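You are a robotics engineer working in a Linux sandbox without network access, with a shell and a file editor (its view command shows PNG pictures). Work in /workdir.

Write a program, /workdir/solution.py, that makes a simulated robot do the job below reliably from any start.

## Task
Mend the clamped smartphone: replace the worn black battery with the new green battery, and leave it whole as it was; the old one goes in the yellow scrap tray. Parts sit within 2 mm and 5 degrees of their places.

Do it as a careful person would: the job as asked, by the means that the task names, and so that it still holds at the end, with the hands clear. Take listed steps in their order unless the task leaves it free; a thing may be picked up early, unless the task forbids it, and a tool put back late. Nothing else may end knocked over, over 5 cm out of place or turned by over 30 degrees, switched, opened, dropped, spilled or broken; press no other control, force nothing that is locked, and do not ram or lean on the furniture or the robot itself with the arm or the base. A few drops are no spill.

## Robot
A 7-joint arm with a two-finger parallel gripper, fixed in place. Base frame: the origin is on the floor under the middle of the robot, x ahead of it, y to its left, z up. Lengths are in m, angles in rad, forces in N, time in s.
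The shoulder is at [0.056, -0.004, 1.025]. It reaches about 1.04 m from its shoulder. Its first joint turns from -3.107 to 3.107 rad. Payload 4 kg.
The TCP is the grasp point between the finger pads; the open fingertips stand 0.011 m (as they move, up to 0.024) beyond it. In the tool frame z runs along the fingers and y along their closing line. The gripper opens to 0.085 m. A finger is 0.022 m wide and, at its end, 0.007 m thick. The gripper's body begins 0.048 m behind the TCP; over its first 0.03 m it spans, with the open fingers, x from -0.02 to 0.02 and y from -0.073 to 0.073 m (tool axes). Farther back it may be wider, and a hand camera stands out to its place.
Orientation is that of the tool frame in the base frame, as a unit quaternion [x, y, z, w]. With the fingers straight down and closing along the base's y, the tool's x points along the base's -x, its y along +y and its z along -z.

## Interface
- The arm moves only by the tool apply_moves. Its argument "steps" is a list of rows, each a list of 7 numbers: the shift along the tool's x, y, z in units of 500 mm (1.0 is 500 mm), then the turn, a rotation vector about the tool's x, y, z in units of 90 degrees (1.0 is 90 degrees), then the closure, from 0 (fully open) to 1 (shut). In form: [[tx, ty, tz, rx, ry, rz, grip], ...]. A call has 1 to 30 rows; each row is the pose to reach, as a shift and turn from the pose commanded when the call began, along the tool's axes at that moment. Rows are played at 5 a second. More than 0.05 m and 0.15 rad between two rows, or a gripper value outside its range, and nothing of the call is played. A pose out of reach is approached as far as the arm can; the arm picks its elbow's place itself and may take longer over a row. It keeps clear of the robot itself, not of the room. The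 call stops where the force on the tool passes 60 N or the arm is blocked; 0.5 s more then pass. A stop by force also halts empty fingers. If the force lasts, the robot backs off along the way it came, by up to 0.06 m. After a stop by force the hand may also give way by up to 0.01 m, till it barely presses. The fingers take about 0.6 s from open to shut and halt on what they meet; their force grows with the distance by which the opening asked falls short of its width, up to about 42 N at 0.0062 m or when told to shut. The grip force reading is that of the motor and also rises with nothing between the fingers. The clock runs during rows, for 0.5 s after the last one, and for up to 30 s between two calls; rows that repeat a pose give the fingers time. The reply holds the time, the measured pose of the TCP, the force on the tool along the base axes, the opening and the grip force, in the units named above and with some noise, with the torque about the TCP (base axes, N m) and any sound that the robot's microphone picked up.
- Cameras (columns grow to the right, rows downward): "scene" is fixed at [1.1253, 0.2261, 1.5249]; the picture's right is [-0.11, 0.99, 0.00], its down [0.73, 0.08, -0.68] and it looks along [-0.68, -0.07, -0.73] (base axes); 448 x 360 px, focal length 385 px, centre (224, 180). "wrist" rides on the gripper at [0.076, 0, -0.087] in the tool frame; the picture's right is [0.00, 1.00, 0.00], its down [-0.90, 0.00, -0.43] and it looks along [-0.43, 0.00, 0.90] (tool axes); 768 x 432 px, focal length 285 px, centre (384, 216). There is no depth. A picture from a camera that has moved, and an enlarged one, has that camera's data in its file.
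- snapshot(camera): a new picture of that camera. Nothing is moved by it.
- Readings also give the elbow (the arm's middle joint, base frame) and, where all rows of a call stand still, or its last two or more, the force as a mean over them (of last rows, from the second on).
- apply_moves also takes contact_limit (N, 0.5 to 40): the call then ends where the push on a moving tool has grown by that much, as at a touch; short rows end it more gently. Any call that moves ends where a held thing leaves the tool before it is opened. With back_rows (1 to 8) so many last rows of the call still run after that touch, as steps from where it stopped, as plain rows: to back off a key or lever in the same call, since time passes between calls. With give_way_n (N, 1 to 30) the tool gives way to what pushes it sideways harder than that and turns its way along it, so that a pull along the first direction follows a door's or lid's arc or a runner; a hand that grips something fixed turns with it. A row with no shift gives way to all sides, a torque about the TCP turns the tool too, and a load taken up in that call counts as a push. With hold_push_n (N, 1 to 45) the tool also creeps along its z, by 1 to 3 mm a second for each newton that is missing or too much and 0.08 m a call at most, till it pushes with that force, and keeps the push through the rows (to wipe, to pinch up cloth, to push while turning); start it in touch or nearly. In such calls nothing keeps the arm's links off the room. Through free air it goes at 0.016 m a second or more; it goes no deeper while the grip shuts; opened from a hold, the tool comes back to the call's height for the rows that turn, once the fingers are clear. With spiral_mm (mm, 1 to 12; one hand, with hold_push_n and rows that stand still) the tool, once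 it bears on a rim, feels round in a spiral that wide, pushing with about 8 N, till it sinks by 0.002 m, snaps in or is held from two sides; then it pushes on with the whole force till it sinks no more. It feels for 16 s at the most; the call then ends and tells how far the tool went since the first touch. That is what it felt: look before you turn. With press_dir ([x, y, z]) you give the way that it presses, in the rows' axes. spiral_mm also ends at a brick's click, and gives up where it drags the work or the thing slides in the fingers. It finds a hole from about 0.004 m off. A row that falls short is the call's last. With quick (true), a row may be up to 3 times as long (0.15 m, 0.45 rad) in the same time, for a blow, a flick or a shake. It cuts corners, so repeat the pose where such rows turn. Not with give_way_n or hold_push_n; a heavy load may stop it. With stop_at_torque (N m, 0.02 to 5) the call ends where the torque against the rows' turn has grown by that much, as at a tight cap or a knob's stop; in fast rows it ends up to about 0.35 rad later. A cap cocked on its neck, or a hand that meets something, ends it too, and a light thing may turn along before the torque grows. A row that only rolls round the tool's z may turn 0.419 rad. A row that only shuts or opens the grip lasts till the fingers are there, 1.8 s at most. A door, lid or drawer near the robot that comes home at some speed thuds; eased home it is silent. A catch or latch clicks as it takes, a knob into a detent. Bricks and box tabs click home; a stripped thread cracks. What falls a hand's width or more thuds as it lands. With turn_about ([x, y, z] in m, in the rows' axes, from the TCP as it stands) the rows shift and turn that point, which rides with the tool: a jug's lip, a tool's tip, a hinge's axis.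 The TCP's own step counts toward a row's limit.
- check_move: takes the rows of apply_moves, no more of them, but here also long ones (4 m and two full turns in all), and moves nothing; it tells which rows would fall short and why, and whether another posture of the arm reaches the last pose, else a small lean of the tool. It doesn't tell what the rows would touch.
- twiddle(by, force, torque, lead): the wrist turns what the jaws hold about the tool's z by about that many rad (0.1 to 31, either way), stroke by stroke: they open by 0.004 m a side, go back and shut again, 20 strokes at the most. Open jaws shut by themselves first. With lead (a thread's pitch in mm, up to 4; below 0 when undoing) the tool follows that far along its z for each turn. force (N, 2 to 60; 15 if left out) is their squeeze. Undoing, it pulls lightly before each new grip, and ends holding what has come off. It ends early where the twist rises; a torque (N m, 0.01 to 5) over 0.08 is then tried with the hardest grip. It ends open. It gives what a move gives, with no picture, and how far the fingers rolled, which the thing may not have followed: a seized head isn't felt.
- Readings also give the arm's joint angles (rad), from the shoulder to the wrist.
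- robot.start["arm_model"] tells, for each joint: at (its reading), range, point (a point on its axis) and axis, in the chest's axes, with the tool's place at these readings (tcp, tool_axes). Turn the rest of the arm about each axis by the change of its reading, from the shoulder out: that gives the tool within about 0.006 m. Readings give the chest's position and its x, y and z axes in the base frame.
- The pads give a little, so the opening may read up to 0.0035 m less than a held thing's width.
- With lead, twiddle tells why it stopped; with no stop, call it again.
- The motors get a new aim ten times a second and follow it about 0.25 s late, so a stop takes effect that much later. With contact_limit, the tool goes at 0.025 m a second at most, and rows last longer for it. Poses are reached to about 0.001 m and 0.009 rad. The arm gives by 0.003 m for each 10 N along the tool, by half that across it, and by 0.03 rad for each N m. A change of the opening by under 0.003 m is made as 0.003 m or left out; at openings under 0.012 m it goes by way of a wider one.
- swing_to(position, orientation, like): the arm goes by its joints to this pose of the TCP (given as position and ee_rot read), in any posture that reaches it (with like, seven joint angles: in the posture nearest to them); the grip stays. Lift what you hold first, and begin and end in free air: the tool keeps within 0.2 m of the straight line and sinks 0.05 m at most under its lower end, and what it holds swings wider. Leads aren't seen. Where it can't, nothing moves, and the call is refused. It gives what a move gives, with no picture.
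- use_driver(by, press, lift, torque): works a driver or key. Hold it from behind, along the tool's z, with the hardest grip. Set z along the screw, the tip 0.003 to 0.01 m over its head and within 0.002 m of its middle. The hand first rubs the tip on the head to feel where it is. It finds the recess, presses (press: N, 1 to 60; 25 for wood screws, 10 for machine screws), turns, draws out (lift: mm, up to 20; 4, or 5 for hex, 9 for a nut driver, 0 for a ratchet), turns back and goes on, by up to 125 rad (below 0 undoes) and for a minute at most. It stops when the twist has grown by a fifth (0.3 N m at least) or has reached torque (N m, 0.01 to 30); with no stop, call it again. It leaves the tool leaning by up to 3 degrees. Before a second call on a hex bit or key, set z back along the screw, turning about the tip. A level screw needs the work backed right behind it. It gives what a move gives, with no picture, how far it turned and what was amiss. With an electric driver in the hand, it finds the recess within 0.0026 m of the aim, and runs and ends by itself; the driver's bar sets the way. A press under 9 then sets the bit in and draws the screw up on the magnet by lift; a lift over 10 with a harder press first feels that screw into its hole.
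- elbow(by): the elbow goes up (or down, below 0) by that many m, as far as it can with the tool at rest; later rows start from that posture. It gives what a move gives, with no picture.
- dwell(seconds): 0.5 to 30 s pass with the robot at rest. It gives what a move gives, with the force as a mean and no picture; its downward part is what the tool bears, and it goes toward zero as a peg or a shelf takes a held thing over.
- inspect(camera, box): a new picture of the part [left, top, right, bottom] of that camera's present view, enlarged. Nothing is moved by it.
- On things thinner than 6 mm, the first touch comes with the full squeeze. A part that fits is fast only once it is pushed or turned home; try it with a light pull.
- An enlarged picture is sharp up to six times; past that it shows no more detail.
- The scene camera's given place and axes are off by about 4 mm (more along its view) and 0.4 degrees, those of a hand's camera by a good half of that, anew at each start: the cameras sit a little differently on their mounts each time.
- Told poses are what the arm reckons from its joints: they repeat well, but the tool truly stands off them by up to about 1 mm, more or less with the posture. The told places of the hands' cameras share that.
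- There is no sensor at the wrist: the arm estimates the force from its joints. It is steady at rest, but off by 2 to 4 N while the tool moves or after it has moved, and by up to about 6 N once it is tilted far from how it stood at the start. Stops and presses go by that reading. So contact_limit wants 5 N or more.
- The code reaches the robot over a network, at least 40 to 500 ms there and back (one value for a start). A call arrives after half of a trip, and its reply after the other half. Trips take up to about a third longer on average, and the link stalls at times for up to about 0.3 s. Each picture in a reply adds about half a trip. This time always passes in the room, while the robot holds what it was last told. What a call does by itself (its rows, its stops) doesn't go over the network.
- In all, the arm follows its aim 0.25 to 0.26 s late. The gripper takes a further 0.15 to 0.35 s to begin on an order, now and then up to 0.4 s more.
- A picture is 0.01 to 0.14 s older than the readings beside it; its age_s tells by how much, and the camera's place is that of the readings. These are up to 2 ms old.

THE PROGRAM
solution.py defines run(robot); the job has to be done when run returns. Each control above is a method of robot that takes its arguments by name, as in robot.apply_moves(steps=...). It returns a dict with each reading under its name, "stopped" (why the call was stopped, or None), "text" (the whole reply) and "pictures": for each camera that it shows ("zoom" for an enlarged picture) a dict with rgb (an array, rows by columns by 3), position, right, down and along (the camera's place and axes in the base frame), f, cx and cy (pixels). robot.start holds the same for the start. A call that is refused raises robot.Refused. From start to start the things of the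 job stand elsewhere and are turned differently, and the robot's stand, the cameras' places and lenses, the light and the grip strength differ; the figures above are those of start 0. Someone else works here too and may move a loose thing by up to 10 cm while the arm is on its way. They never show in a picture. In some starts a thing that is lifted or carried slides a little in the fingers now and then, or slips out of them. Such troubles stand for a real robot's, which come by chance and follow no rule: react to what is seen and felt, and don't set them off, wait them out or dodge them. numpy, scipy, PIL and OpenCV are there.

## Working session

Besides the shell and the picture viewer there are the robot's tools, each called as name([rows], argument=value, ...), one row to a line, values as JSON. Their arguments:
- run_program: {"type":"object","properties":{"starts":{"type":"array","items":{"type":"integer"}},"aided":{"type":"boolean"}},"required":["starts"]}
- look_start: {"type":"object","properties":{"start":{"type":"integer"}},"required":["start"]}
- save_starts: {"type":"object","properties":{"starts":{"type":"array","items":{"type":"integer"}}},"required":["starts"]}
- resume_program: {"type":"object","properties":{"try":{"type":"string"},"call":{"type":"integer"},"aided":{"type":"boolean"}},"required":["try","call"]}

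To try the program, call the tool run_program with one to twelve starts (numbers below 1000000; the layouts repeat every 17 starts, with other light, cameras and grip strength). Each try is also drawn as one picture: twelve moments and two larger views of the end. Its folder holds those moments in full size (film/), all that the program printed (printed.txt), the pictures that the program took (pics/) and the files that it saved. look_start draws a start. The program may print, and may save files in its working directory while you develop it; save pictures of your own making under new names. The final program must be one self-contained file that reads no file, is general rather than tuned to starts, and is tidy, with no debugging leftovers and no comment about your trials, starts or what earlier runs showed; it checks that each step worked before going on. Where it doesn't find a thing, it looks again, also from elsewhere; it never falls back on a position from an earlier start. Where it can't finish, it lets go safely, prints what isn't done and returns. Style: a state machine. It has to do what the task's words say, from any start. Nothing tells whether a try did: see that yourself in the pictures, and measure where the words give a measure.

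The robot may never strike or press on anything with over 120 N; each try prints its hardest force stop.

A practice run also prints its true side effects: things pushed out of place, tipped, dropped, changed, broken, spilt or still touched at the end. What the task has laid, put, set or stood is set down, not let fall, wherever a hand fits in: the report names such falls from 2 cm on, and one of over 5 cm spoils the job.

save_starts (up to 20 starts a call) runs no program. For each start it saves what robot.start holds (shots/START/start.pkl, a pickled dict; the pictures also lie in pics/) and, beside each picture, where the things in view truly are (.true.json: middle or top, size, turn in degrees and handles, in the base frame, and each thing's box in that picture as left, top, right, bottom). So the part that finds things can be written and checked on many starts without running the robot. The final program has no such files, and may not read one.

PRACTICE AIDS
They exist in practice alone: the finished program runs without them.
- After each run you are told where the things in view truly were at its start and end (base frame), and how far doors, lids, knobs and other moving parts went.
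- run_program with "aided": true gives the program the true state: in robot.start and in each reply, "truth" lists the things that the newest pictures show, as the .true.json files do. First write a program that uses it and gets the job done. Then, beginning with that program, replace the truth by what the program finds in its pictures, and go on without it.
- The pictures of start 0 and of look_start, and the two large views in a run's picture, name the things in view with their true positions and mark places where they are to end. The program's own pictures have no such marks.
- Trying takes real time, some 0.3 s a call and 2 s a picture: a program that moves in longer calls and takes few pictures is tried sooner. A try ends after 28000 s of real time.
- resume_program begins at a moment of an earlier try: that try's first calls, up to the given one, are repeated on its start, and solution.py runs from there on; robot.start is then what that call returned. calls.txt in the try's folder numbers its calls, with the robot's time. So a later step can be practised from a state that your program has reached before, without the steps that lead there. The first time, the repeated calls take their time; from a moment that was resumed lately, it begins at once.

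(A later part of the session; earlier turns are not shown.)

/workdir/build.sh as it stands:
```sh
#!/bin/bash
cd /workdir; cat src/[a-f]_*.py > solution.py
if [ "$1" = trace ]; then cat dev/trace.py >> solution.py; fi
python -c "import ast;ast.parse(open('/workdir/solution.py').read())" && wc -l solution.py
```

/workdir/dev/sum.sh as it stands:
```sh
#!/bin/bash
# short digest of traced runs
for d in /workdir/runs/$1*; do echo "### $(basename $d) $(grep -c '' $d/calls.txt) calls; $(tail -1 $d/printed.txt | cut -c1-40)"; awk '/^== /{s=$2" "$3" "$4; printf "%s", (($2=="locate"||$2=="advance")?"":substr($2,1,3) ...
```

run_program(starts=[360,361,362,363,364,365], aided=true)

```text
start 360: the program ran to its end; ended at 567 s after 469 calls; force stops 0; side effects: none; picture: runs/045_start360/film.png
truly, at the start (base frame, m): new green battery middle [0.451, 0.349, 0.768], turned -64.0 degrees; phone back cover middle [0.35, 0.477, 0.797], turned -45.0 degrees; yellow scrap tray top [0.545, 0.285, 0.766], turned -47.0 degrees; white phone middle [0.35, 0.718, 0.764], turned 45.0 degrees
truly, at the end (base frame, m): phone back cover middle [0.35, 0.477, 0.797], turned -45.0 degrees; worn black battery middle [0.544, 0.286, 0.768], turned -47.0 degrees; yellow scrap tray top [0.545, 0.285, 0.766], turned -47.0 degrees; scrap tray middle [0.545, 0.285, 0.772], turned -47.0 degrees; phone leaflet middle [0.696, 0.134, 0.829], turned -45.0 degrees; screen cloth middle [0.814, 0.316, 0.761], its own corners [[0.706, 0.314, 0.761], [0.813, 0.212, 0.761], [0.917, 0.316, 0.761], [0.81, 0.418, 0.761]], 100% lying open; UV lamp start key middle [0.802, 0.468, 0.842], slid to -0.0 (shut 0.0, open 0.001); battery tester switch middle [0.613, 0.613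, 0.786], turned to -14.0 degrees (shut -14.0, open 14.0); water bottle cap middle [0.901, 0.202, 0.927], turned -45.0 degrees; water bottle middle [0.901, 0.202, 0.846], turned -45.0 degrees; UV lamp drawer middle [0.803, 0.57, 0.78], slid to 0.0 (shut 0.0, open 0.165); UV curing lamp middle [0.827, 0.594, 0.812], turned -45.0 degrees
truly, parts that move: tester charge key slides from 0 (shut) to 1 (open) mm: -0 at the start, -0 to -0 on the way, -0 at the end; battery tester switch turns from -14 (shut) to 14 (open) degrees: -14 at the start, -14 to -14 on the way, -14 at the end; warming plate switch turns from -14 (shut) to 14 (open) degrees: -14 at the start, -14 to -14 on the way, -14 at the end; warming plate dial turns from 0 (shut) to 180 (open) degrees: 0 at the start, 0 to 0 on the way, 0 at the end; tester contact lid turns from 0 (shut) to 105 (open) degrees: -0 at the start, -0 to -0 on the way, -0 at the end; UV lamp start key slides from 0 (shut) to 1 (open) mm: -0 at the start, -0 to -0 on the way, -0 at the end; UV lamp drawer slides from 0 (shut) to 165 (open) mm: 0 at the start, 0 to 0 on the way, 0 at the end; bit case lid turns from 0 (shut) to 120 (open) degrees: -0 at the start, -0 to -0 on the way, -0 at the end
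worn battery: it slipped out of the fingers
worn battery: it slipped out of the fingers
Done: the new battery is in, the phone is whole, the worn battery is in the scrap tray.

start 361: the program ran to its end; ended at 585 s after 511 calls; force stops 0; side effects: none; picture: runs/045_start361/film.png
truly, at the start (base frame, m): new green battery middle [0.492, 0.294, 0.769], turned -45.0 degrees; phone back cover middle [0.385, 0.442, 0.797], turned -45.0 degrees; yellow scrap tray top [0.566, 0.235, 0.766], turned -46.0 degrees; scrap tray middle [0.566, 0.235, 0.772], turned -46.0 degrees
truly, at the end (base frame, m): phone back cover middle [0.385, 0.442, 0.797], turned -45.0 degrees; worn black battery middle [0.566, 0.236, 0.768], turned -46.0 degrees; yellow scrap tray top [0.566, 0.235, 0.766], turned -46.0 degrees; scrap tray middle [0.566, 0.235, 0.772], turned -46.0 degrees; phone leaflet middle [0.723, 0.088, 0.829], turned -46.0 degrees; screen cloth middle [0.849, 0.28, 0.761], its own corners [[0.741, 0.278, 0.761], [0.848, 0.176, 0.761], [0.952, 0.28, 0.761], [0.846, 0.382, 0.761]], 100% lying open; UV lamp start key middle [0.838, 0.432, 0.842], slid to -0.0 (shut 0.0, open 0.001); water bottle cap middle [0.937, 0.166, 0.927], turned -45.0 degrees; water bottle middle [0.937, 0.166, 0.846], turned -45.0 degrees; UV lamp drawer middle [0.838, 0.534, 0.78], slid to 0.0 (shut 0.0, open 0.165)
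truly, parts that move: battery tester switch turns from -14 (shut) to 14 (open) degrees: -14 at the start, -14 to -14 on the way, -14 at the end; warming plate switch turns from -14 (shut) to 14 (open) degrees: -14 at the start, -14 to -14 on the way, -14 at the end; warming plate dial turns from 0 (shut) to 180 (open) degrees: 0 at the start, 0 to 0 on the way, 0 at the end; tester contact lid turns from 0 (shut) to 105 (open) degrees: -0 at the start, -0 to -0 on the way, -0 at the end; tester charge key slides from 0 (shut) to 1 (open) mm: -0 at the start, -0 to -0 on the way, -0 at the end; UV lamp start key slides from 0 (shut) to 1 (open) mm: -0 at the start, -0 to -0 on the way, -0 at the end; UV lamp drawer slides from 0 (shut) to 165 (open) mm: 0 at the start, 0 to 0 on the way, 0 at the end; ultrasonic bath start key slides from 0 (shut) to 1 (open) mm: -0 at the start, -0 to -0 on the way, -0 at the end
worn battery: it slipped out of the fingers
worn battery: it slipped out of the fingers
Done: the new battery is in, the phone is whole, the worn battery is in the scrap tray.

start 362: the program ran to its end; ended at 641 s after 557 calls; force stops 0; side effects: none; picture: runs/045_start362/film.png
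truly, at the start (base frame, m): new green battery middle [0.563, 0.28, 0.77], turned -46.0 degrees; phone back cover middle [0.491, 0.407, 0.797], turned -45.0 degrees; yellow scrap tray top [0.667, 0.201, 0.766], turned -46.0 degrees; white phone middle [0.491, 0.647, 0.764], turned 45.0 degrees; scrap tray middle [0.667, 0.201, 0.772], turned -46.0 degrees
truly, at the end (base frame, m): phone back cover middle [0.491, 0.407, 0.797], turned -45.0 degrees; worn black battery middle [0.667, 0.201, 0.768], turned -46.0 degrees; yellow scrap tray top [0.667, 0.201, 0.766], turned -46.0 degrees; scrap tray middle [0.667, 0.201, 0.772], turned -46.0 degrees; phone leaflet middle [0.838, 0.063, 0.829], turned -45.0 degrees; screen cloth middle [0.955, 0.245, 0.761], its own corners [[0.847, 0.243, 0.761], [0.954, 0.141, 0.761], [1.058, 0.246, 0.761], [0.952, 0.347, 0.761]], 100% lying open; water bottle cap middle [1.043, 0.131, 0.927], turned -45.0 degrees; water bottle middle [1.043, 0.131, 0.846], turned -45.0 degrees; UV lamp drawer middle [0.944, 0.499, 0.78], slid to 0.0 (shut 0.0, open 0.165)
truly, parts that move: tester charge key slides from 0 (shut) to 1 (open) mm: -0 at the start, -0 to -0 on the way, -0 at the end; battery tester switch turns from -14 (shut) to 14 (open) degrees: -14 at the start, -14 to -14 on the way, -14 at the end; warming plate switch turns from -14 (shut) to 14 (open) degrees: -14 at the start, -14 to -14 on the way, -14 at the end; warming plate dial turns from 0 (shut) to 180 (open) degrees: 0 at the start, 0 to 0 on the way, 0 at the end; tester contact lid turns from 0 (shut) to 105 (open) degrees: -0 at the start, -0 to -0 on the way, -0 at the end; UV lamp drawer slides from 0 (shut) to 165 (open) mm: 0 at the start, 0 to 0 on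 the way, 0 at the end; UV lamp start key slides from 0 (shut) to 1 (open) mm: -0 at the start, -0 to -0 on the way, -0 at the end; bit case lid turns from 0 (shut) to 120 (open) degrees: -0 at the start, -0 to -0 on the way, -0 at the end
coil plate: it slipped out of the fingers
worn battery: it slipped out of the fingers
worn battery: it slipped out of the fingers
Done: the new battery is in, the phone is whole, the worn battery is in the scrap tray.

start 363: the program ran to its end; ended at 750 s after 606 calls; force stops 1, the hardest at 60 N; side effects: none; picture: runs/045_start363/film.png
truly, at the start (base frame, m): new green battery middle [0.654, 0.299, 0.764], turned -58.0 degrees; phone back cover middle [0.562, 0.407, 0.797], turned -45.0 degrees; yellow scrap tray top [0.738, 0.2, 0.766], turned -46.0 degrees; scrap tray middle [0.738, 0.2, 0.772], turned -46.0 degrees
truly, at the end (base frame, m): phone back cover middle [0.562, 0.407, 0.797], turned -45.0 degrees; worn black battery middle [0.738, 0.201, 0.768], turned -46.0 degrees; yellow scrap tray top [0.738, 0.2, 0.766], turned -46.0 degrees; scrap tray middle [0.738, 0.2, 0.772], turned -46.0 degrees; phone leaflet middle [0.909, 0.063, 0.829], turned -45.0 degrees; screen cloth middle [1.026, 0.245, 0.761], its own corners [[0.918, 0.243, 0.761], [1.025, 0.141, 0.761], [1.129, 0.246, 0.761], [1.022, 0.347, 0.761]], 100% lying open; battery tester switch middle [0.825, 0.543, 0.786], turned to -14.0 degrees (shut -14.0, open 14.0); water bottle cap middle [1.114, 0.131, 0.927], turned -45.0 degrees; water bottle middle [1.114, 0.131, 0.846], turned -45.0 degrees; UV lamp drawer middle [1.015, 0.499, 0.78], slid to 0.0 (shut 0.0, open 0.165)
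truly, parts that move: battery tester switch turns from -14 (shut) to 14 (open) degrees: -14 at the start, -14 to -14 on the way, -14 at the end; tester charge key slides from 0 (shut) to 1 (open) mm: -0 at the start, -0 to -0 on the way, -0 at the end; warming plate dial turns from 0 (shut) to 180 (open) degrees: 0 at the start, 0 to 0 on the way, 0 at the end; tester contact lid turns from 0 (shut) to 105 (open) degrees: -0 at the start, -0 to -0 on the way, -0 at the end; UV lamp start key slides from 0 (shut) to 1 (open) mm: -0 at the start, -0 to -0 on the way, -0 at the end; UV lamp drawer slides from 0 (shut) to 165 (open) mm: 0 at the start, 0 to 0 on the way, 0 at the end; bit case lid turns from 0 (shut) to 120 (open) degrees: -0 at the start, -0 to -0 on the way, -0 at the end
worn battery: it slipped out of the fingers
worn battery: it slipped out of the fingers
new battery: it slipped out of the fingers
new battery: it slipped out of the fingers
new battery: it slipped out of the fingers
Done: the new battery is in, the phone is whole, the worn battery is in the scrap tray.

start 364: the program ran to its end; ended at 549 s after 453 calls; force stops 0; side effects: none; picture: runs/045_start364/film.png
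truly, at the start (base frame, m): new green battery middle [0.483, 0.33, 0.771], turned -44.0 degrees; phone back cover middle [0.421, 0.477, 0.797], turned -45.0 degrees; yellow scrap tray top [0.599, 0.272, 0.766], turned -47.0 degrees; scrap tray middle [0.599, 0.272, 0.772], turned -47.0 degrees; phone leaflet middle [0.774, 0.136, 0.829], turned -42.0 degrees
truly, at the end (base frame, m): phone back cover middle [0.421, 0.477, 0.797], turned -45.0 degrees; worn black battery middle [0.599, 0.272, 0.768], turned -47.0 degrees; yellow scrap tray top [0.599, 0.272, 0.766], turned -47.0 degrees; scrap tray middle [0.599, 0.272, 0.772], turned -47.0 degrees; phone leaflet middle [0.774, 0.136, 0.829], turned -42.0 degrees; screen cloth middle [0.884, 0.316, 0.761], its own corners [[0.777, 0.314, 0.761], [0.884, 0.212, 0.761], [0.988, 0.316, 0.761], [0.881, 0.418, 0.761]], 100% lying open; UV lamp start key middle [0.873, 0.468, 0.842], slid to -0.0 (shut 0.0, open 0.001); battery tester switch middle [0.684, 0.613, 0.786], turned to -14.0 degrees (shut -14.0, open 14.0); water bottle cap middle [0.972, 0.202, 0.927], turned -45.0 degrees; water bottle middle [0.972, 0.202, 0.846], turned -45.0 degrees; tester charge key middle [0.657, 0.642, 0.786], slid to -0.0 (shut 0.0, open 0.001); UV lamp drawer middle [0.873, 0.57, 0.78], slid to 0.0 (shut 0.0, open 0.165)
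truly, parts that move: tester charge key slides from 0 (shut) to 1 (open) mm: -0 at the start, -0 to -0 on the way, -0 at the end; battery tester switch turns from -14 (shut) to 14 (open) degrees: -14 at the start, -14 to -14 on the way, -14 at the end; tester contact lid turns from 0 (shut) to 105 (open) degrees: -0 at the start, -0 to -0 on the way, -0 at the end; UV lamp start key slides from 0 (shut) to 1 (open) mm: -0 at the start, -0 to -0 on the way, -0 at the end; UV lamp drawer slides from 0 (shut) to 165 (open) mm: 0 at the start, 0 to 0 on the way, 0 at the end
worn battery: it slipped out of the fingers
back cover: it no longer seems to lie where it was seen
Done: the new battery is in, the phone is whole, the worn battery is in the scrap tray.

start 365: the program ran to its end; ended at 595 s after 507 calls; force stops 0; side effects: none; picture: runs/045_start365/film.png
truly, at the start (base frame, m): new green battery middle [0.615, 0.258, 0.764], turned -44.0 degrees; phone back cover middle [0.527, 0.371, 0.797], turned -45.0 degrees; yellow scrap tray top [0.698, 0.163, 0.766], turned -48.0 degrees; scrap tray middle [0.698, 0.163, 0.772], turned -48.0 degrees
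truly, at the end (base frame, m): phone back cover middle [0.527, 0.371, 0.797], turned -45.0 degrees; worn black battery middle [0.698, 0.164, 0.768], turned -48.0 degrees; yellow scrap tray top [0.698, 0.163, 0.766], turned -48.0 degrees; scrap tray middle [0.698, 0.163, 0.772], turned -48.0 degrees; phone leaflet middle [0.873, 0.028, 0.829], turned -45.0 degrees; screen cloth middle [0.99, 0.21, 0.761], its own corners [[0.883, 0.208, 0.761], [0.99, 0.106, 0.761], [1.094, 0.21, 0.761], [0.987, 0.312, 0.761]], 100% lying open; water bottle middle [1.078, 0.096, 0.846], turned -45.0 degrees; UV lamp drawer middle [0.98, 0.464, 0.78], slid to 0.0 (shut 0.0, open 0.165)
truly, parts that move: tester charge key slides from 0 (shut) to 1 (open) mm: -0 at the start, -0 to -0 on the way, -0 at the end; warming plate switch turns from -14 (shut) to 14 (open) degrees: -14 at the start, -14 to -14 on the way, -14 at the end; warming plate dial turns from 0 (shut) to 180 (open) degrees: 0 at the start, 0 to 0 on the way, 0 at the end; battery tester switch turns from -14 (shut) to 14 (open) degrees: -14 at the start, -14 to -14 on the way, -14 at the end; UV lamp drawer slides from 0 (shut) to 165 (open) mm: 0 at the start, 0 to 0 on the way, 0 at the end; UV lamp start key slides from 0 (shut) to 1 (open) mm: -0 at the start, -0 to -0 on the way, -0 at the end
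worn battery: it slipped out of the fingers
worn battery: it slipped out of the fingers
Done: the new battery is in, the phone is whole, the worn battery is in the scrap tray.
```

```bash
cd /workdir; dev/sum.sh 045; grep -n "stopped" runs/045_start363/trace.txt | grep -v "contact_limit\|touch" | head; grep -n "^== \|MISHAP\|TRUE new\|plan \|held\|measured new" runs/045_start363/trace.txt | awk '/new battery/{f=1} f' | sed -n '1,140p' | cut -c1-170
```

```text
### 045_start360 469 calls; Done: the new battery is in, the phone i
surbc ASIDE grawb lifwb laywb DROP [it slipped out of the fingers] recwb grawb lifwb laywb DROP [it slipped out of the fingers] recwb grawb lifwb laywb granb lifnb insnb prenb CLOSE 
### 045_start361 511 calls; Done: the new battery is in, the phone i
surbc ASIDE grawb lifwb laywb DROP [it slipped out of the fingers] recwb grawb lifwb laywb DROP [it slipped out of the fingers] recwb grawb lifwb laywb granb lifnb laynb granb lifnb insnb prenb CLOSE 
### 045_start362 557 calls; Done: the new battery is in, the phone i
surbc grabc lifbc laybc gracp lifcp laycp [it slipped out of the fingers] reccp gracp lifcp laycp gract lifct layct grawb lifwb laywb DROP [it slipped out of the fingers] recwb grawb lifwb laywb DROP [it slipped out of the fingers] recwb grawb lifwb laywb granb lifnb laynb granb lifnb insnb prenb CLOSE 
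### 045_start363 606 calls; Done: the new battery is in, the phone i
surbc ASIDE grawb lifwb laywb DROP [it slipped out of the fingers] recwb grawb lifwb laywb DROP [it slipped out of the fingers] recwb grawb lifwb laywb granb lifnb {unseen} laynb granb lifnb insnb [it slipped out of the fingers] recnb {miss new} granb lifnb laynb [it slipped out of the fingers] recnb granb lifnb laynb [it slipped out of the fingers] recnb granb lifnb insnb prenb CLOSE 
### 045_start364 453 calls; Done: the new battery is in, the phone i
surbc ASIDE grawb lifwb laywb DROP [it slipped out of the fingers] recwb grawb lifwb laywb granb lifnb insnb prenb gract lifct insct prect gracp lifcp inscp precp grabc [it no longer seems to lie where it was s] recbc grabc lifbc insbc prebc 
### 045_start365 507 calls; Done: the new battery is in, the phone i
surbc ASIDE grawb lifwb laywb DROP [it slipped out of the fingers] recwb {miss new} grawb lifwb laywb DROP [it slipped out of the fingers] recwb grawb lifwb laywb granb lifnb {unseen} laynb granb lifnb insnb prenb CLOSE 
27:    mv (2.7 -0.1 71.5 | 0.1 -0.1 -0.3) e [-0.1  0.1  0. ] F [0 1 3] w 0.0 gf 33 stopped in row 13: the force on the tool changed by as much as was ask
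92:    mv (-179.7 -13.7 34.5 | 0.1 0.3 -89.8) e [-0.2  0.5  0. ] F [ 0 -1  1] w 35.4 gf 39 stopped in row 17: the force on the tool changed by as much as was ask
189:    mv (-261.6 -34.1 24.2 | 0.2 -0.1 -90.1) e [0.  0.1 0. ] F [-2  0  1] w 56.1 gf 38 stopped in row 14: the force on the tool changed by as much as was ask
243:    mv (-51.9 -16.0 53.8 | 0.0 -0.4 -0.4) e [ 0.3 -0.1  0. ] F [-1  2  2] w 24.1 gf 39 stopped in row 7: the force on the tool changed by as much as was aske
458:    mv (271.6 -21.5 35.2 | 0.0 -0.1 -1.3) e [0.1 0.9 0. ] F [0 1 1] w 43.9 gf 39 stopped in row 16: the force on the tool changed by as much as was ask
548:    mv (138.5 -59.6 30.8 | 0.5 7.3 5.4) e [ 0.  -0.1  0. ] F [-2  2  2] w 45.2 gf 38 stopped in row 13: the force on the tool changed by as much as was ask
592:    mv (18.6 -0.1 53.1 | 0.6 0.6 0.1) e [0. 0. 0.] F [-2 -1  1] w 33.3 gf 0 stopped in row 3: the force on the tool passed its limit at 60 N (the 
639:    mv (178.2 -53.2 75.5 | 9.6 12.2 0.8) e [0. 0. 0.] F [-1  1  1] w 36.0 gf 0 stopped in row 9: the held thing left the tool; the commanded pose is 
686:    mv (157.1 -58.3 50.1 | 0.1 0.3 -0.1) e [0. 0. 0.] F [-1  1  0] w 33.3 gf 0 stopped in row 1: the held thing left the tool; the commanded pose is 
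744:    mv (18.1 -0.0 47.5 | 0.1 0.6 -0.1) e [-0.5 -0.1  0. ] F [-1  0  2] w 43.9 gf 39 stopped in row 6: the force on the tool changed by as much as was aske
58:  measured new battery (142.3 -11.2 -0.1 | -0.2 -0.0 -13.1)
64:== grasp back cover t=57.6 call=46
75:  held True part (0.0 0.1 23.8 | 0.2 -0.1 -0.0) offset [0.18 0.07 0.21] [0.4 0.2 0. ]
76:== lift back cover t=69.2 call=55
82:  held True part (0.3 -0.0 35.7 | 0.3 -0.1 0.0) offset [-0.32  0.42  0.28] [ 0.5  0.2 -0.1]
83:== lay back cover t=73.8 call=59
90:  held True part (-180.0 -9.9 27.7 | -0.3 0.4 -89.9) offset [ 0.16  0.48 -0.2 ] [ 0.2  0.3 -0.1]
96:== locate back cover t=89.1 call=68 [ 1.   1.   0.2  1.  -0.2  1.1 -0.1]
105:== advance back cover t=97.3 call=75
106:== locate coil plate t=97.3 call=75 [ 0.9  1.  -0.2  0.9  0.2  1.3  1.3]
163:== grasp coil plate t=103.9 call=81
173:  held True part (29.4 0.1 28.9 | -0.1 0.1 0.0) offset [-0.41 -0.07  0.02] [-0.1 -0.1 -0.1]
174:== lift coil plate t=116.9 call=89
180:  held True part (29.1 -0.4 40.6 | -0.1 -0.0 0.1) offset [-0.37  0.22  0.03] [-0.1  0.  -0.1]
181:== lay coil plate t=121.7 call=93
187:  held True part (-262.5 -35.1 27.3 | 0.0 -0.1 -90.1) offset [-0.81  0.44 -0.1 ] [-0.1  0.1 -0.1]
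193:== locate coil plate t=134.9 call=101 [ 1.2  1.   0.2  1.  -0.1  1.1 -0.2]
202:== advance coil plate t=143.1 call=108
203:== locate connector t=143.1 call=108 [ 1.   1.  -0.2  1.   0.2  1.2  1.2]
216:== grasp connector t=149.6 call=114
227:  held True part (-20.9 0.1 26.9 | -0.0 0.1 0.0) offset [ 0.39 -0.06  0.41] [ 0.1 -0.2  0.3]
228:== lift connector t=161.6 call=123
233:  held True part (-21.0 -0.3 32.2 | -0.1 0.3 0.0) offset [0.48 0.18 0.58] [ 0.1 -0.3  0.3]
234:== lay connector t=164.7 call=126
241:  held True part (-49.8 -16.0 35.6 | 0.1 -0.2 -0.1) offset [0.75 0.11 0.7 ] [ 0.1 -0.2  0.3]
247:== locate connector t=175.8 call=135 [ 0.7  1.  -0.2  1.   0.2  1.2  1.5]
256:== advance connector t=181.7 call=142
257:== locate worn battery t=181.7 call=142 [ 0.7  0.9 -0.3  1.   0.2  1.3  1.5]
274:== grasp worn battery t=195.3 call=154
285:  held True part (17.9 0.2 23.4 | -0.1 0.3 0.1) offset [-0.93 -0.06  0.78] [-0.1 -0.6  0.1]
286:== lift worn battery t=205.8 call=162
291:  held True part (17.3 0.5 29.3 | -0.1 -0.1 0.1) offset [-0.09 -0.24  0.55] [-0.1  0.   0.1]
292:== lay worn battery t=208.9 call=165
299:!! MISHAP it slipped out of the fingers
300:== recover worn battery t=217.3 call=171
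303:== locate worn battery t=220.1 call=173 [ 0.4  1.2 -0.2  0.5  0.2  1.5  1.8]
359:  measured new battery (142.1 -11.2 -0.3 | -0.2 0.0 -13.0)
360:== grasp worn battery t=245.7 call=197
361:  plan ('(211.4 -11.9 23.5 | -0.0 -0.0 -3.5)', 44, np.float64(52.0), np.float64(3.71)) 0.6s
373:== lift worn battery t=264.5 call=208
378:  held True part (189.8 -10.6 10.3 | 0.7 5.9 -3.1) offset [19.78 -0.25 -0.69] [ 0.6 -5.9  0.2]
379:== lay worn battery t=267.2 call=211
386:!! MISHAP it slipped out of the fingers
387:== recover worn battery t=275.2 call=217
390:== locate worn battery t=278.1 call=219 [ 0.3  1.2 -0.2  0.4  0.2  1.5  2.1]
432:== grasp worn battery t=301.9 call=244
433:  plan ('(258.6 -22.7 35.0 | -0.0 -0.0 -1.2)', 44, np.float64(52.0), np.float64(4.39)) 0.6s
443:== lift worn battery t=314.2 call=253
448:  held True part (258.0 -22.7 18.4 | -0.0 14.5 -1.1) offset [-4.65 -0.15 -0.16] [ -0.1 -14.6   0.1]
449:== lay worn battery t=316.9 call=256
456:  held True part (270.1 -22.4 36.2 | 0.0 14.5 -1.1) offset [-4.53 -0.17 -0.44] [ -0.2 -14.6   0.2]
462:== locate worn battery t=328.9 call=265 [ 0.2  1.2 -0.2  0.5  0.2  1.4  2. ]
487:== advance worn battery t=341.1 call=278
488:== locate new battery t=341.1 call=278 [ 0.2  1.2 -0.2  0.4  0.2  1.5  2. ]
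494:  measured new battery (141.9 -11.4 -0.2 | -0.2 0.1 -13.1)
495:== grasp new battery t=347.4 call=284
496:  plan ('(117.8 -5.8 22.0 | -0.0 -0.0 -6.2)', 44, np.float64(54.97145741510284), np.float64(3.28)) 1.8s
505:== lift new battery t=360.1 call=292
507:      TRUE new green battery (142.8 -11.3 4.1 | 0.0 0.0 -12.1) tilt 1
538:  held False part (141.3 -11.3 4.2 | -0.4 0.0 -13.1) offset [-24.44  -0.27   1.3 ] [-0.6  0.1 -7.1]
539:== lay new battery t=362.8 call=295
543:      TRUE new green battery (162.5 -59.4 27.1 | 0.0 0.0 0.9) tilt 1
546:  held True part (164.1 -57.8 27.8 | 0.6 -7.0 1.6) offset [-23.43  -0.47   3.44] [-0.5  7.3 -5.6]
552:== locate new battery t=376.9 call=304 [ 0.2  1.  -0.4  1.   0.2  1.2  1.9]
555:      TRUE new green battery (161.1 -59.4 7.1 | 0.0 0.0 -0.1) tilt 0
560:  measured new battery (160.8 -59.2 7.0 | -0.1 -0.0 -0.2)
566:== grasp new battery t=388.7 call=317
567:  plan ('(160.8 -59.2 29.3 | -0.0 -0.0 -0.2)', 44, np.float64(52.0), np.float64(4.39)) 0.3s
576:== lift new battery t=401.0 call=325
578:      TRUE new green battery (161.8 -60.1 13.1 | 0.0 0.0 -0.1) tilt 0
581:  held True part (161.0 -59.2 12.8 | -0.6 -0.0 -0.2) offset [-0.39 -0.22 -0.26] [-0.6 -0.2 -0. ]
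582:== insert new battery t=403.7 call=328
586:      TRUE new green battery (17.7 -0.4 36.1 | 0.0 0.0 -0.1) tilt 0
589:  held True part (17.5 0.5 36.5 | -0.1 0.0 0.4) offset [-0.02 -0.46 -0.19] [-0.6 -0.1  0. ]
593:!! MISHAP it slipped out of the fingers
594:== recover new battery t=413.4 call=336
597:== locate new battery t=416.0 call=338 [ 0.5  1.  -0.3  0.9  0.3  1.2  1.6]
600:      TRUE new green battery (0.8 47.7 0.1 | 0.0 0.0 -41.1) tilt 27
606:  measured new battery None
620:  measured new battery (0.1 47.1 19.0 | -24.8 -10.6 -43.3)
621:== grasp new battery t=431.3 call=353
622:  plan ('(21.2 32.7 45.4 | -7.3 2.7 -40.9)', 44, np.float64(52.0), np.float64(1.78)) 2.6s
631:== lift new battery t=445.7 call=361
633:      TRUE new green battery (1.5 47.0 5.1 | 0.0 0.0 -41.1) tilt 27
636:  held True part (0.1 46.6 24.6 | -26.9 -9.8 -43.5) offset [32.09 -3.24 -4.88] [-14.1  18.4  -4.5]
637:== lay new battery t=448.4 call=364
639:    mv (178.2 -53.2 75.5 | 9.6 12.2 0.8) e [0. 0. 0.] F [-1  1  1] w 36.0 gf 0 stopped in row 9: the held thing left the tool; the commanded pose is 
640:!! MISHAP it slipped out of the fingers
641:== recover new battery t=452.5 call=366
644:== locate new battery t=455.3 call=368 [ 0.   1.  -0.5  1.   0.2  1.1  2. ]
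646:      TRUE new green battery (113.7 -54.4 0.1 | 0.0 0.0 30.9) tilt 17
659:  measured new battery (113.1 -53.8 9.1 | 18.3 0.3 31.6)
660:== grasp new battery t=468.4 call=380
661:  plan ('(111.8 -62.5 30.2 | 17.0 4.8 30.9)', 44, np.float64(52.0), np.float64(4.24)) 1.5s
671:== lift new battery t=482.1 call=389
673:      TRUE new green battery (113.0 -55.1 6.1 | 0.0 0.0 30.9) tilt 17
676:  held True part (112.9 -53.4 14.7 | 16.7 0.1 31.2) offset [-4.1  -0.73  0.74] [-1.7  4.3  1.1]
677:== lay new battery t=484.8 call=392
681:      TRUE new green battery (161.1 -59.4 21.1 | 0.0 0.0 -1.1) tilt 5
684:  held True part (160.6 -59.0 24.4 | 1.9 3.9 -0.9) offset [-5.2   0.05  2.67] [0.2 0.3 0.1]
686:    mv (157.1 -58.3 50.1 | 0.1 0.3 -0.1) e [0. 0. 0.] F [-1  1  0] w 33.3 gf 0 stopped in row 1: the held thing left the tool; the commanded pose is 
687:!! MISHAP it slipped out of the fingers
688:== recover new battery t=492.4 call=399
691:== locate new battery t=494.8 call=401 [ 0.3  1.  -0.4  1.   0.3  1.2  1.7]
694:      TRUE new green battery (162.5 -48.1 7.1 | 0.0 0.0 0.9) tilt 0
704:  measured new battery (162.1 -48.0 7.2 | -0.0 0.1 0.6)
716:== grasp new battery t=512.5 call=420
717:  plan ('(162.1 -48.0 29.5 | 0.0 -0.0 0.6)', 44, np.float64(52.0), np.float64(4.4)) 0.4s
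727:== lift new battery t=525.1 call=429
729:      TRUE new green battery (162.5 -49.5 13.1 | 0.0 0.0 0.9) tilt 0
732:  held True part (162.5 -48.3 13.2 | -0.3 -0.1 0.7) offset [ 0.15 -0.3   0.53] [-0.3  0.1 -0.1]
733:== insert new battery t=527.8 call=432
737:      TRUE new green battery (17.7 -0.4 36.1 | 0.0 0.0 -0.1) tilt 0
740:  held True part (17.7 0.3 36.4 | -0.2 0.3 0.2) offset [ 0.48 -0.25  0.54] [-0.3  0.1 -0. ]
748:== press new battery t=542.3 call=443
760:== locate new battery t=556.8 call=453 [ 0.5  1.  -0.4  0.9  0.3  1.2  1.5]
763:      TRUE new green battery (18.4 0.3 24.1 | 0.0 0.0 -0.1) tilt 0
767:  measured new battery (17.8 0.5 23.9 | 0.0 0.2 0.1)
768:== advance new battery t=562.6 call=460
769:== locate connector t=562.6 call=460 [ 0.5  1.  -0.4  0.9  0.3  1.3  1.5]
776:== grasp connector t=568.2 call=466
777:  plan ('(-52.3 -16.1 53.0 | -0.0 -0.0 -0.2)', 24, np.float64(32.0), np.float64(4.3)) 0.4s
786:== lift connector t=580.0 call=474
791:  held True part (-49.2 -16.2 34.6 | 0.1 0.3 -0.3) offset [-0.09  0.59 -0.5 ] [ 0.3 -0.1 -0.2]
792:== insert connector t=582.9 call=477
798:  held True part (-21.1 0.2 39.7 | -0.1 0.5 0.2) offset [-0.13  0.04 -0.43] [ 0.2 -0.4 -0.1]
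806:== press connector t=595.5 call=487
816:== locate connector t=607.2 call=495 [ 0.6  1.  -0.4  0.9  0.3  1.2  1.5]
831:== advance connector t=613.5 call=502
832:== locate coil plate t=613.5 call=502 [ 0.6  1.  -0.4  0.9  0.3  1.3  1.5]
839:== grasp coil plate t=620.5 call=508
840:  plan ('(-261.9 -34.4 23.9 | -0.0 -0.0 -90.1)', 56, np.float64(64.0), np.float64(4.39)) 0.4s
850:== lift coil plate t=634.9 call=517
855:  held True part (-263.0 -34.7 13.1 | -1.5 1.8 -90.0) offset [ 0.06 -0.02 -0.42] [-2.  -0.2  0.1]
856:== insert coil plate t=637.6 call=520
862:  held True part (29.7 0.5 41.8 | -0.0 0.2 -0.1) offset [-0.03 -0.5  -0.14] [-2.2 -0.3  0.1]
870:== press coil plate t=652.6 call=530
882:== locate coil plate t=667.4 call=540 [ 0.5  1.  -0.4  0.9  0.4  1.3  1.5]
890:== advance coil plate t=673.6 call=547
891:== locate back cover t=673.6 call=547 [ 0.5  1.  -0.4  0.8  0.4  1.4  1.6]
```

```bash
cd /workdir; sed -n '582,596p' runs/045_start363/trace.txt | cut -c1-200; sed -n '330,338p' runs/045_start363/calls.txt | cut -c1-400
```

```text
== insert new battery t=403.7 call=328
    mv (160.5 -59.2 63.4 | 0.1 -0.2 -0.1) e [-0.3 -0.1  0.1] F [-3  0  0] w 43.9 gf 39
    mv (17.7 -0.1 63.0 | 0.4 -0.1 -0.3) e [ 0.1 -0.1 -0.2] F [-1  0  0] w 43.9 gf 39
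    mv (17.5 0.1 57.9 | 0.4 0.0 0.4) e [-0.1  0.  -0.6] F [-1  0  1] w 43.9 gf 38
      TRUE new green battery (17.7 -0.4 36.1 | 0.0 0.0 -0.1) tilt 0
     fit new battery 1 (17.8 0.3 36.5 | -0.0 0.2 0.4) -> (17.5 0.5 36.5 | -0.1 0.0 0.4) q 1.00
     fit new battery 1 (17.5 0.5 36.5 | -0.1 0.0 0.4) -> (17.5 0.5 36.5 | -0.1 0.0 0.4) q 1.00
  held True part (17.5 0.5 36.5 | -0.1 0.0 0.4) offset [-0.02 -0.46 -0.19] [-0.6 -0.1  0. ]
    mv (17.9 -0.8 55.5 | 0.4 0.0 0.4) e [-0.  -0.4 -0.7] F [-1  0  1] w 43.9 gf 39
    mv (18.0 -0.4 54.7 | 0.4 0.0 0.4) e [ 0.  -0.2  0.1] F [-2  0  1] w 43.9 gf 39
    mv (18.6 -0.1 53.1 | 0.6 0.6 0.1) e [0. 0. 0.] F [-2 -1  1] w 33.3 gf 0 stopped in row 3: the force on the tool passed its limit at 60 N (the 
!! MISHAP it slipped out of the fingers
== recover new battery t=413.4 call=336
    mv (18.3 0.6 53.7 | 0.8 0.5 0.1) e [-0.3  0.7  0.6] F [-1 -1  1] w 40.5 gf 0
    mv (18.2 0.2 82.9 | 0.7 0.5 0.1) e [-0.3  0.2 -0.1] F [ 0 -1  0] w 40.1 gf 0
330 408.2 s apply_moves
331 409.4 s dwell
332 409.6 s inspect
333 410.9 s apply_moves
334 411.9 s apply_moves
335 413.4 s apply_moves
336 414.5 s apply_moves
337 416.0 s apply_moves
338 416.9 s apply_moves
```

```bash
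cd /workdir; ./build.sh; grep -n "truth\|open(\|pickle\|_DROP\|development" solution.py; awk 'length>120' solution.py | wc -l; tail -18 solution.py; md5sum solution.py; cp solution.py dev/final_candidate1.py
```

```text
1344 solution.py
0


def run(robot):
    job = Job(robot)
    try:
        job.run()
    except robot.Refused as refusal:
        print(f'The robot refused a call: {refusal}')
    try:
        job.leave()
        job.arm.shift(UP * 40)
    except (Mishap, robot.Refused) as trouble:
        print(f'The hand could not be taken clear: {trouble}')
    undone = [step for step in dict.fromkeys(job.steps) if not job.confirmed.get(step)]
    for part, goal in undone:
        print(f'Not done: the {part.name} is not {goal.value}.')
    if not undone:
        print('Done: the new battery is in, the phone is whole, the worn battery is in the scrap tray.')
9d118fe48f0198c190fae2a298f51c17  solution.py
```

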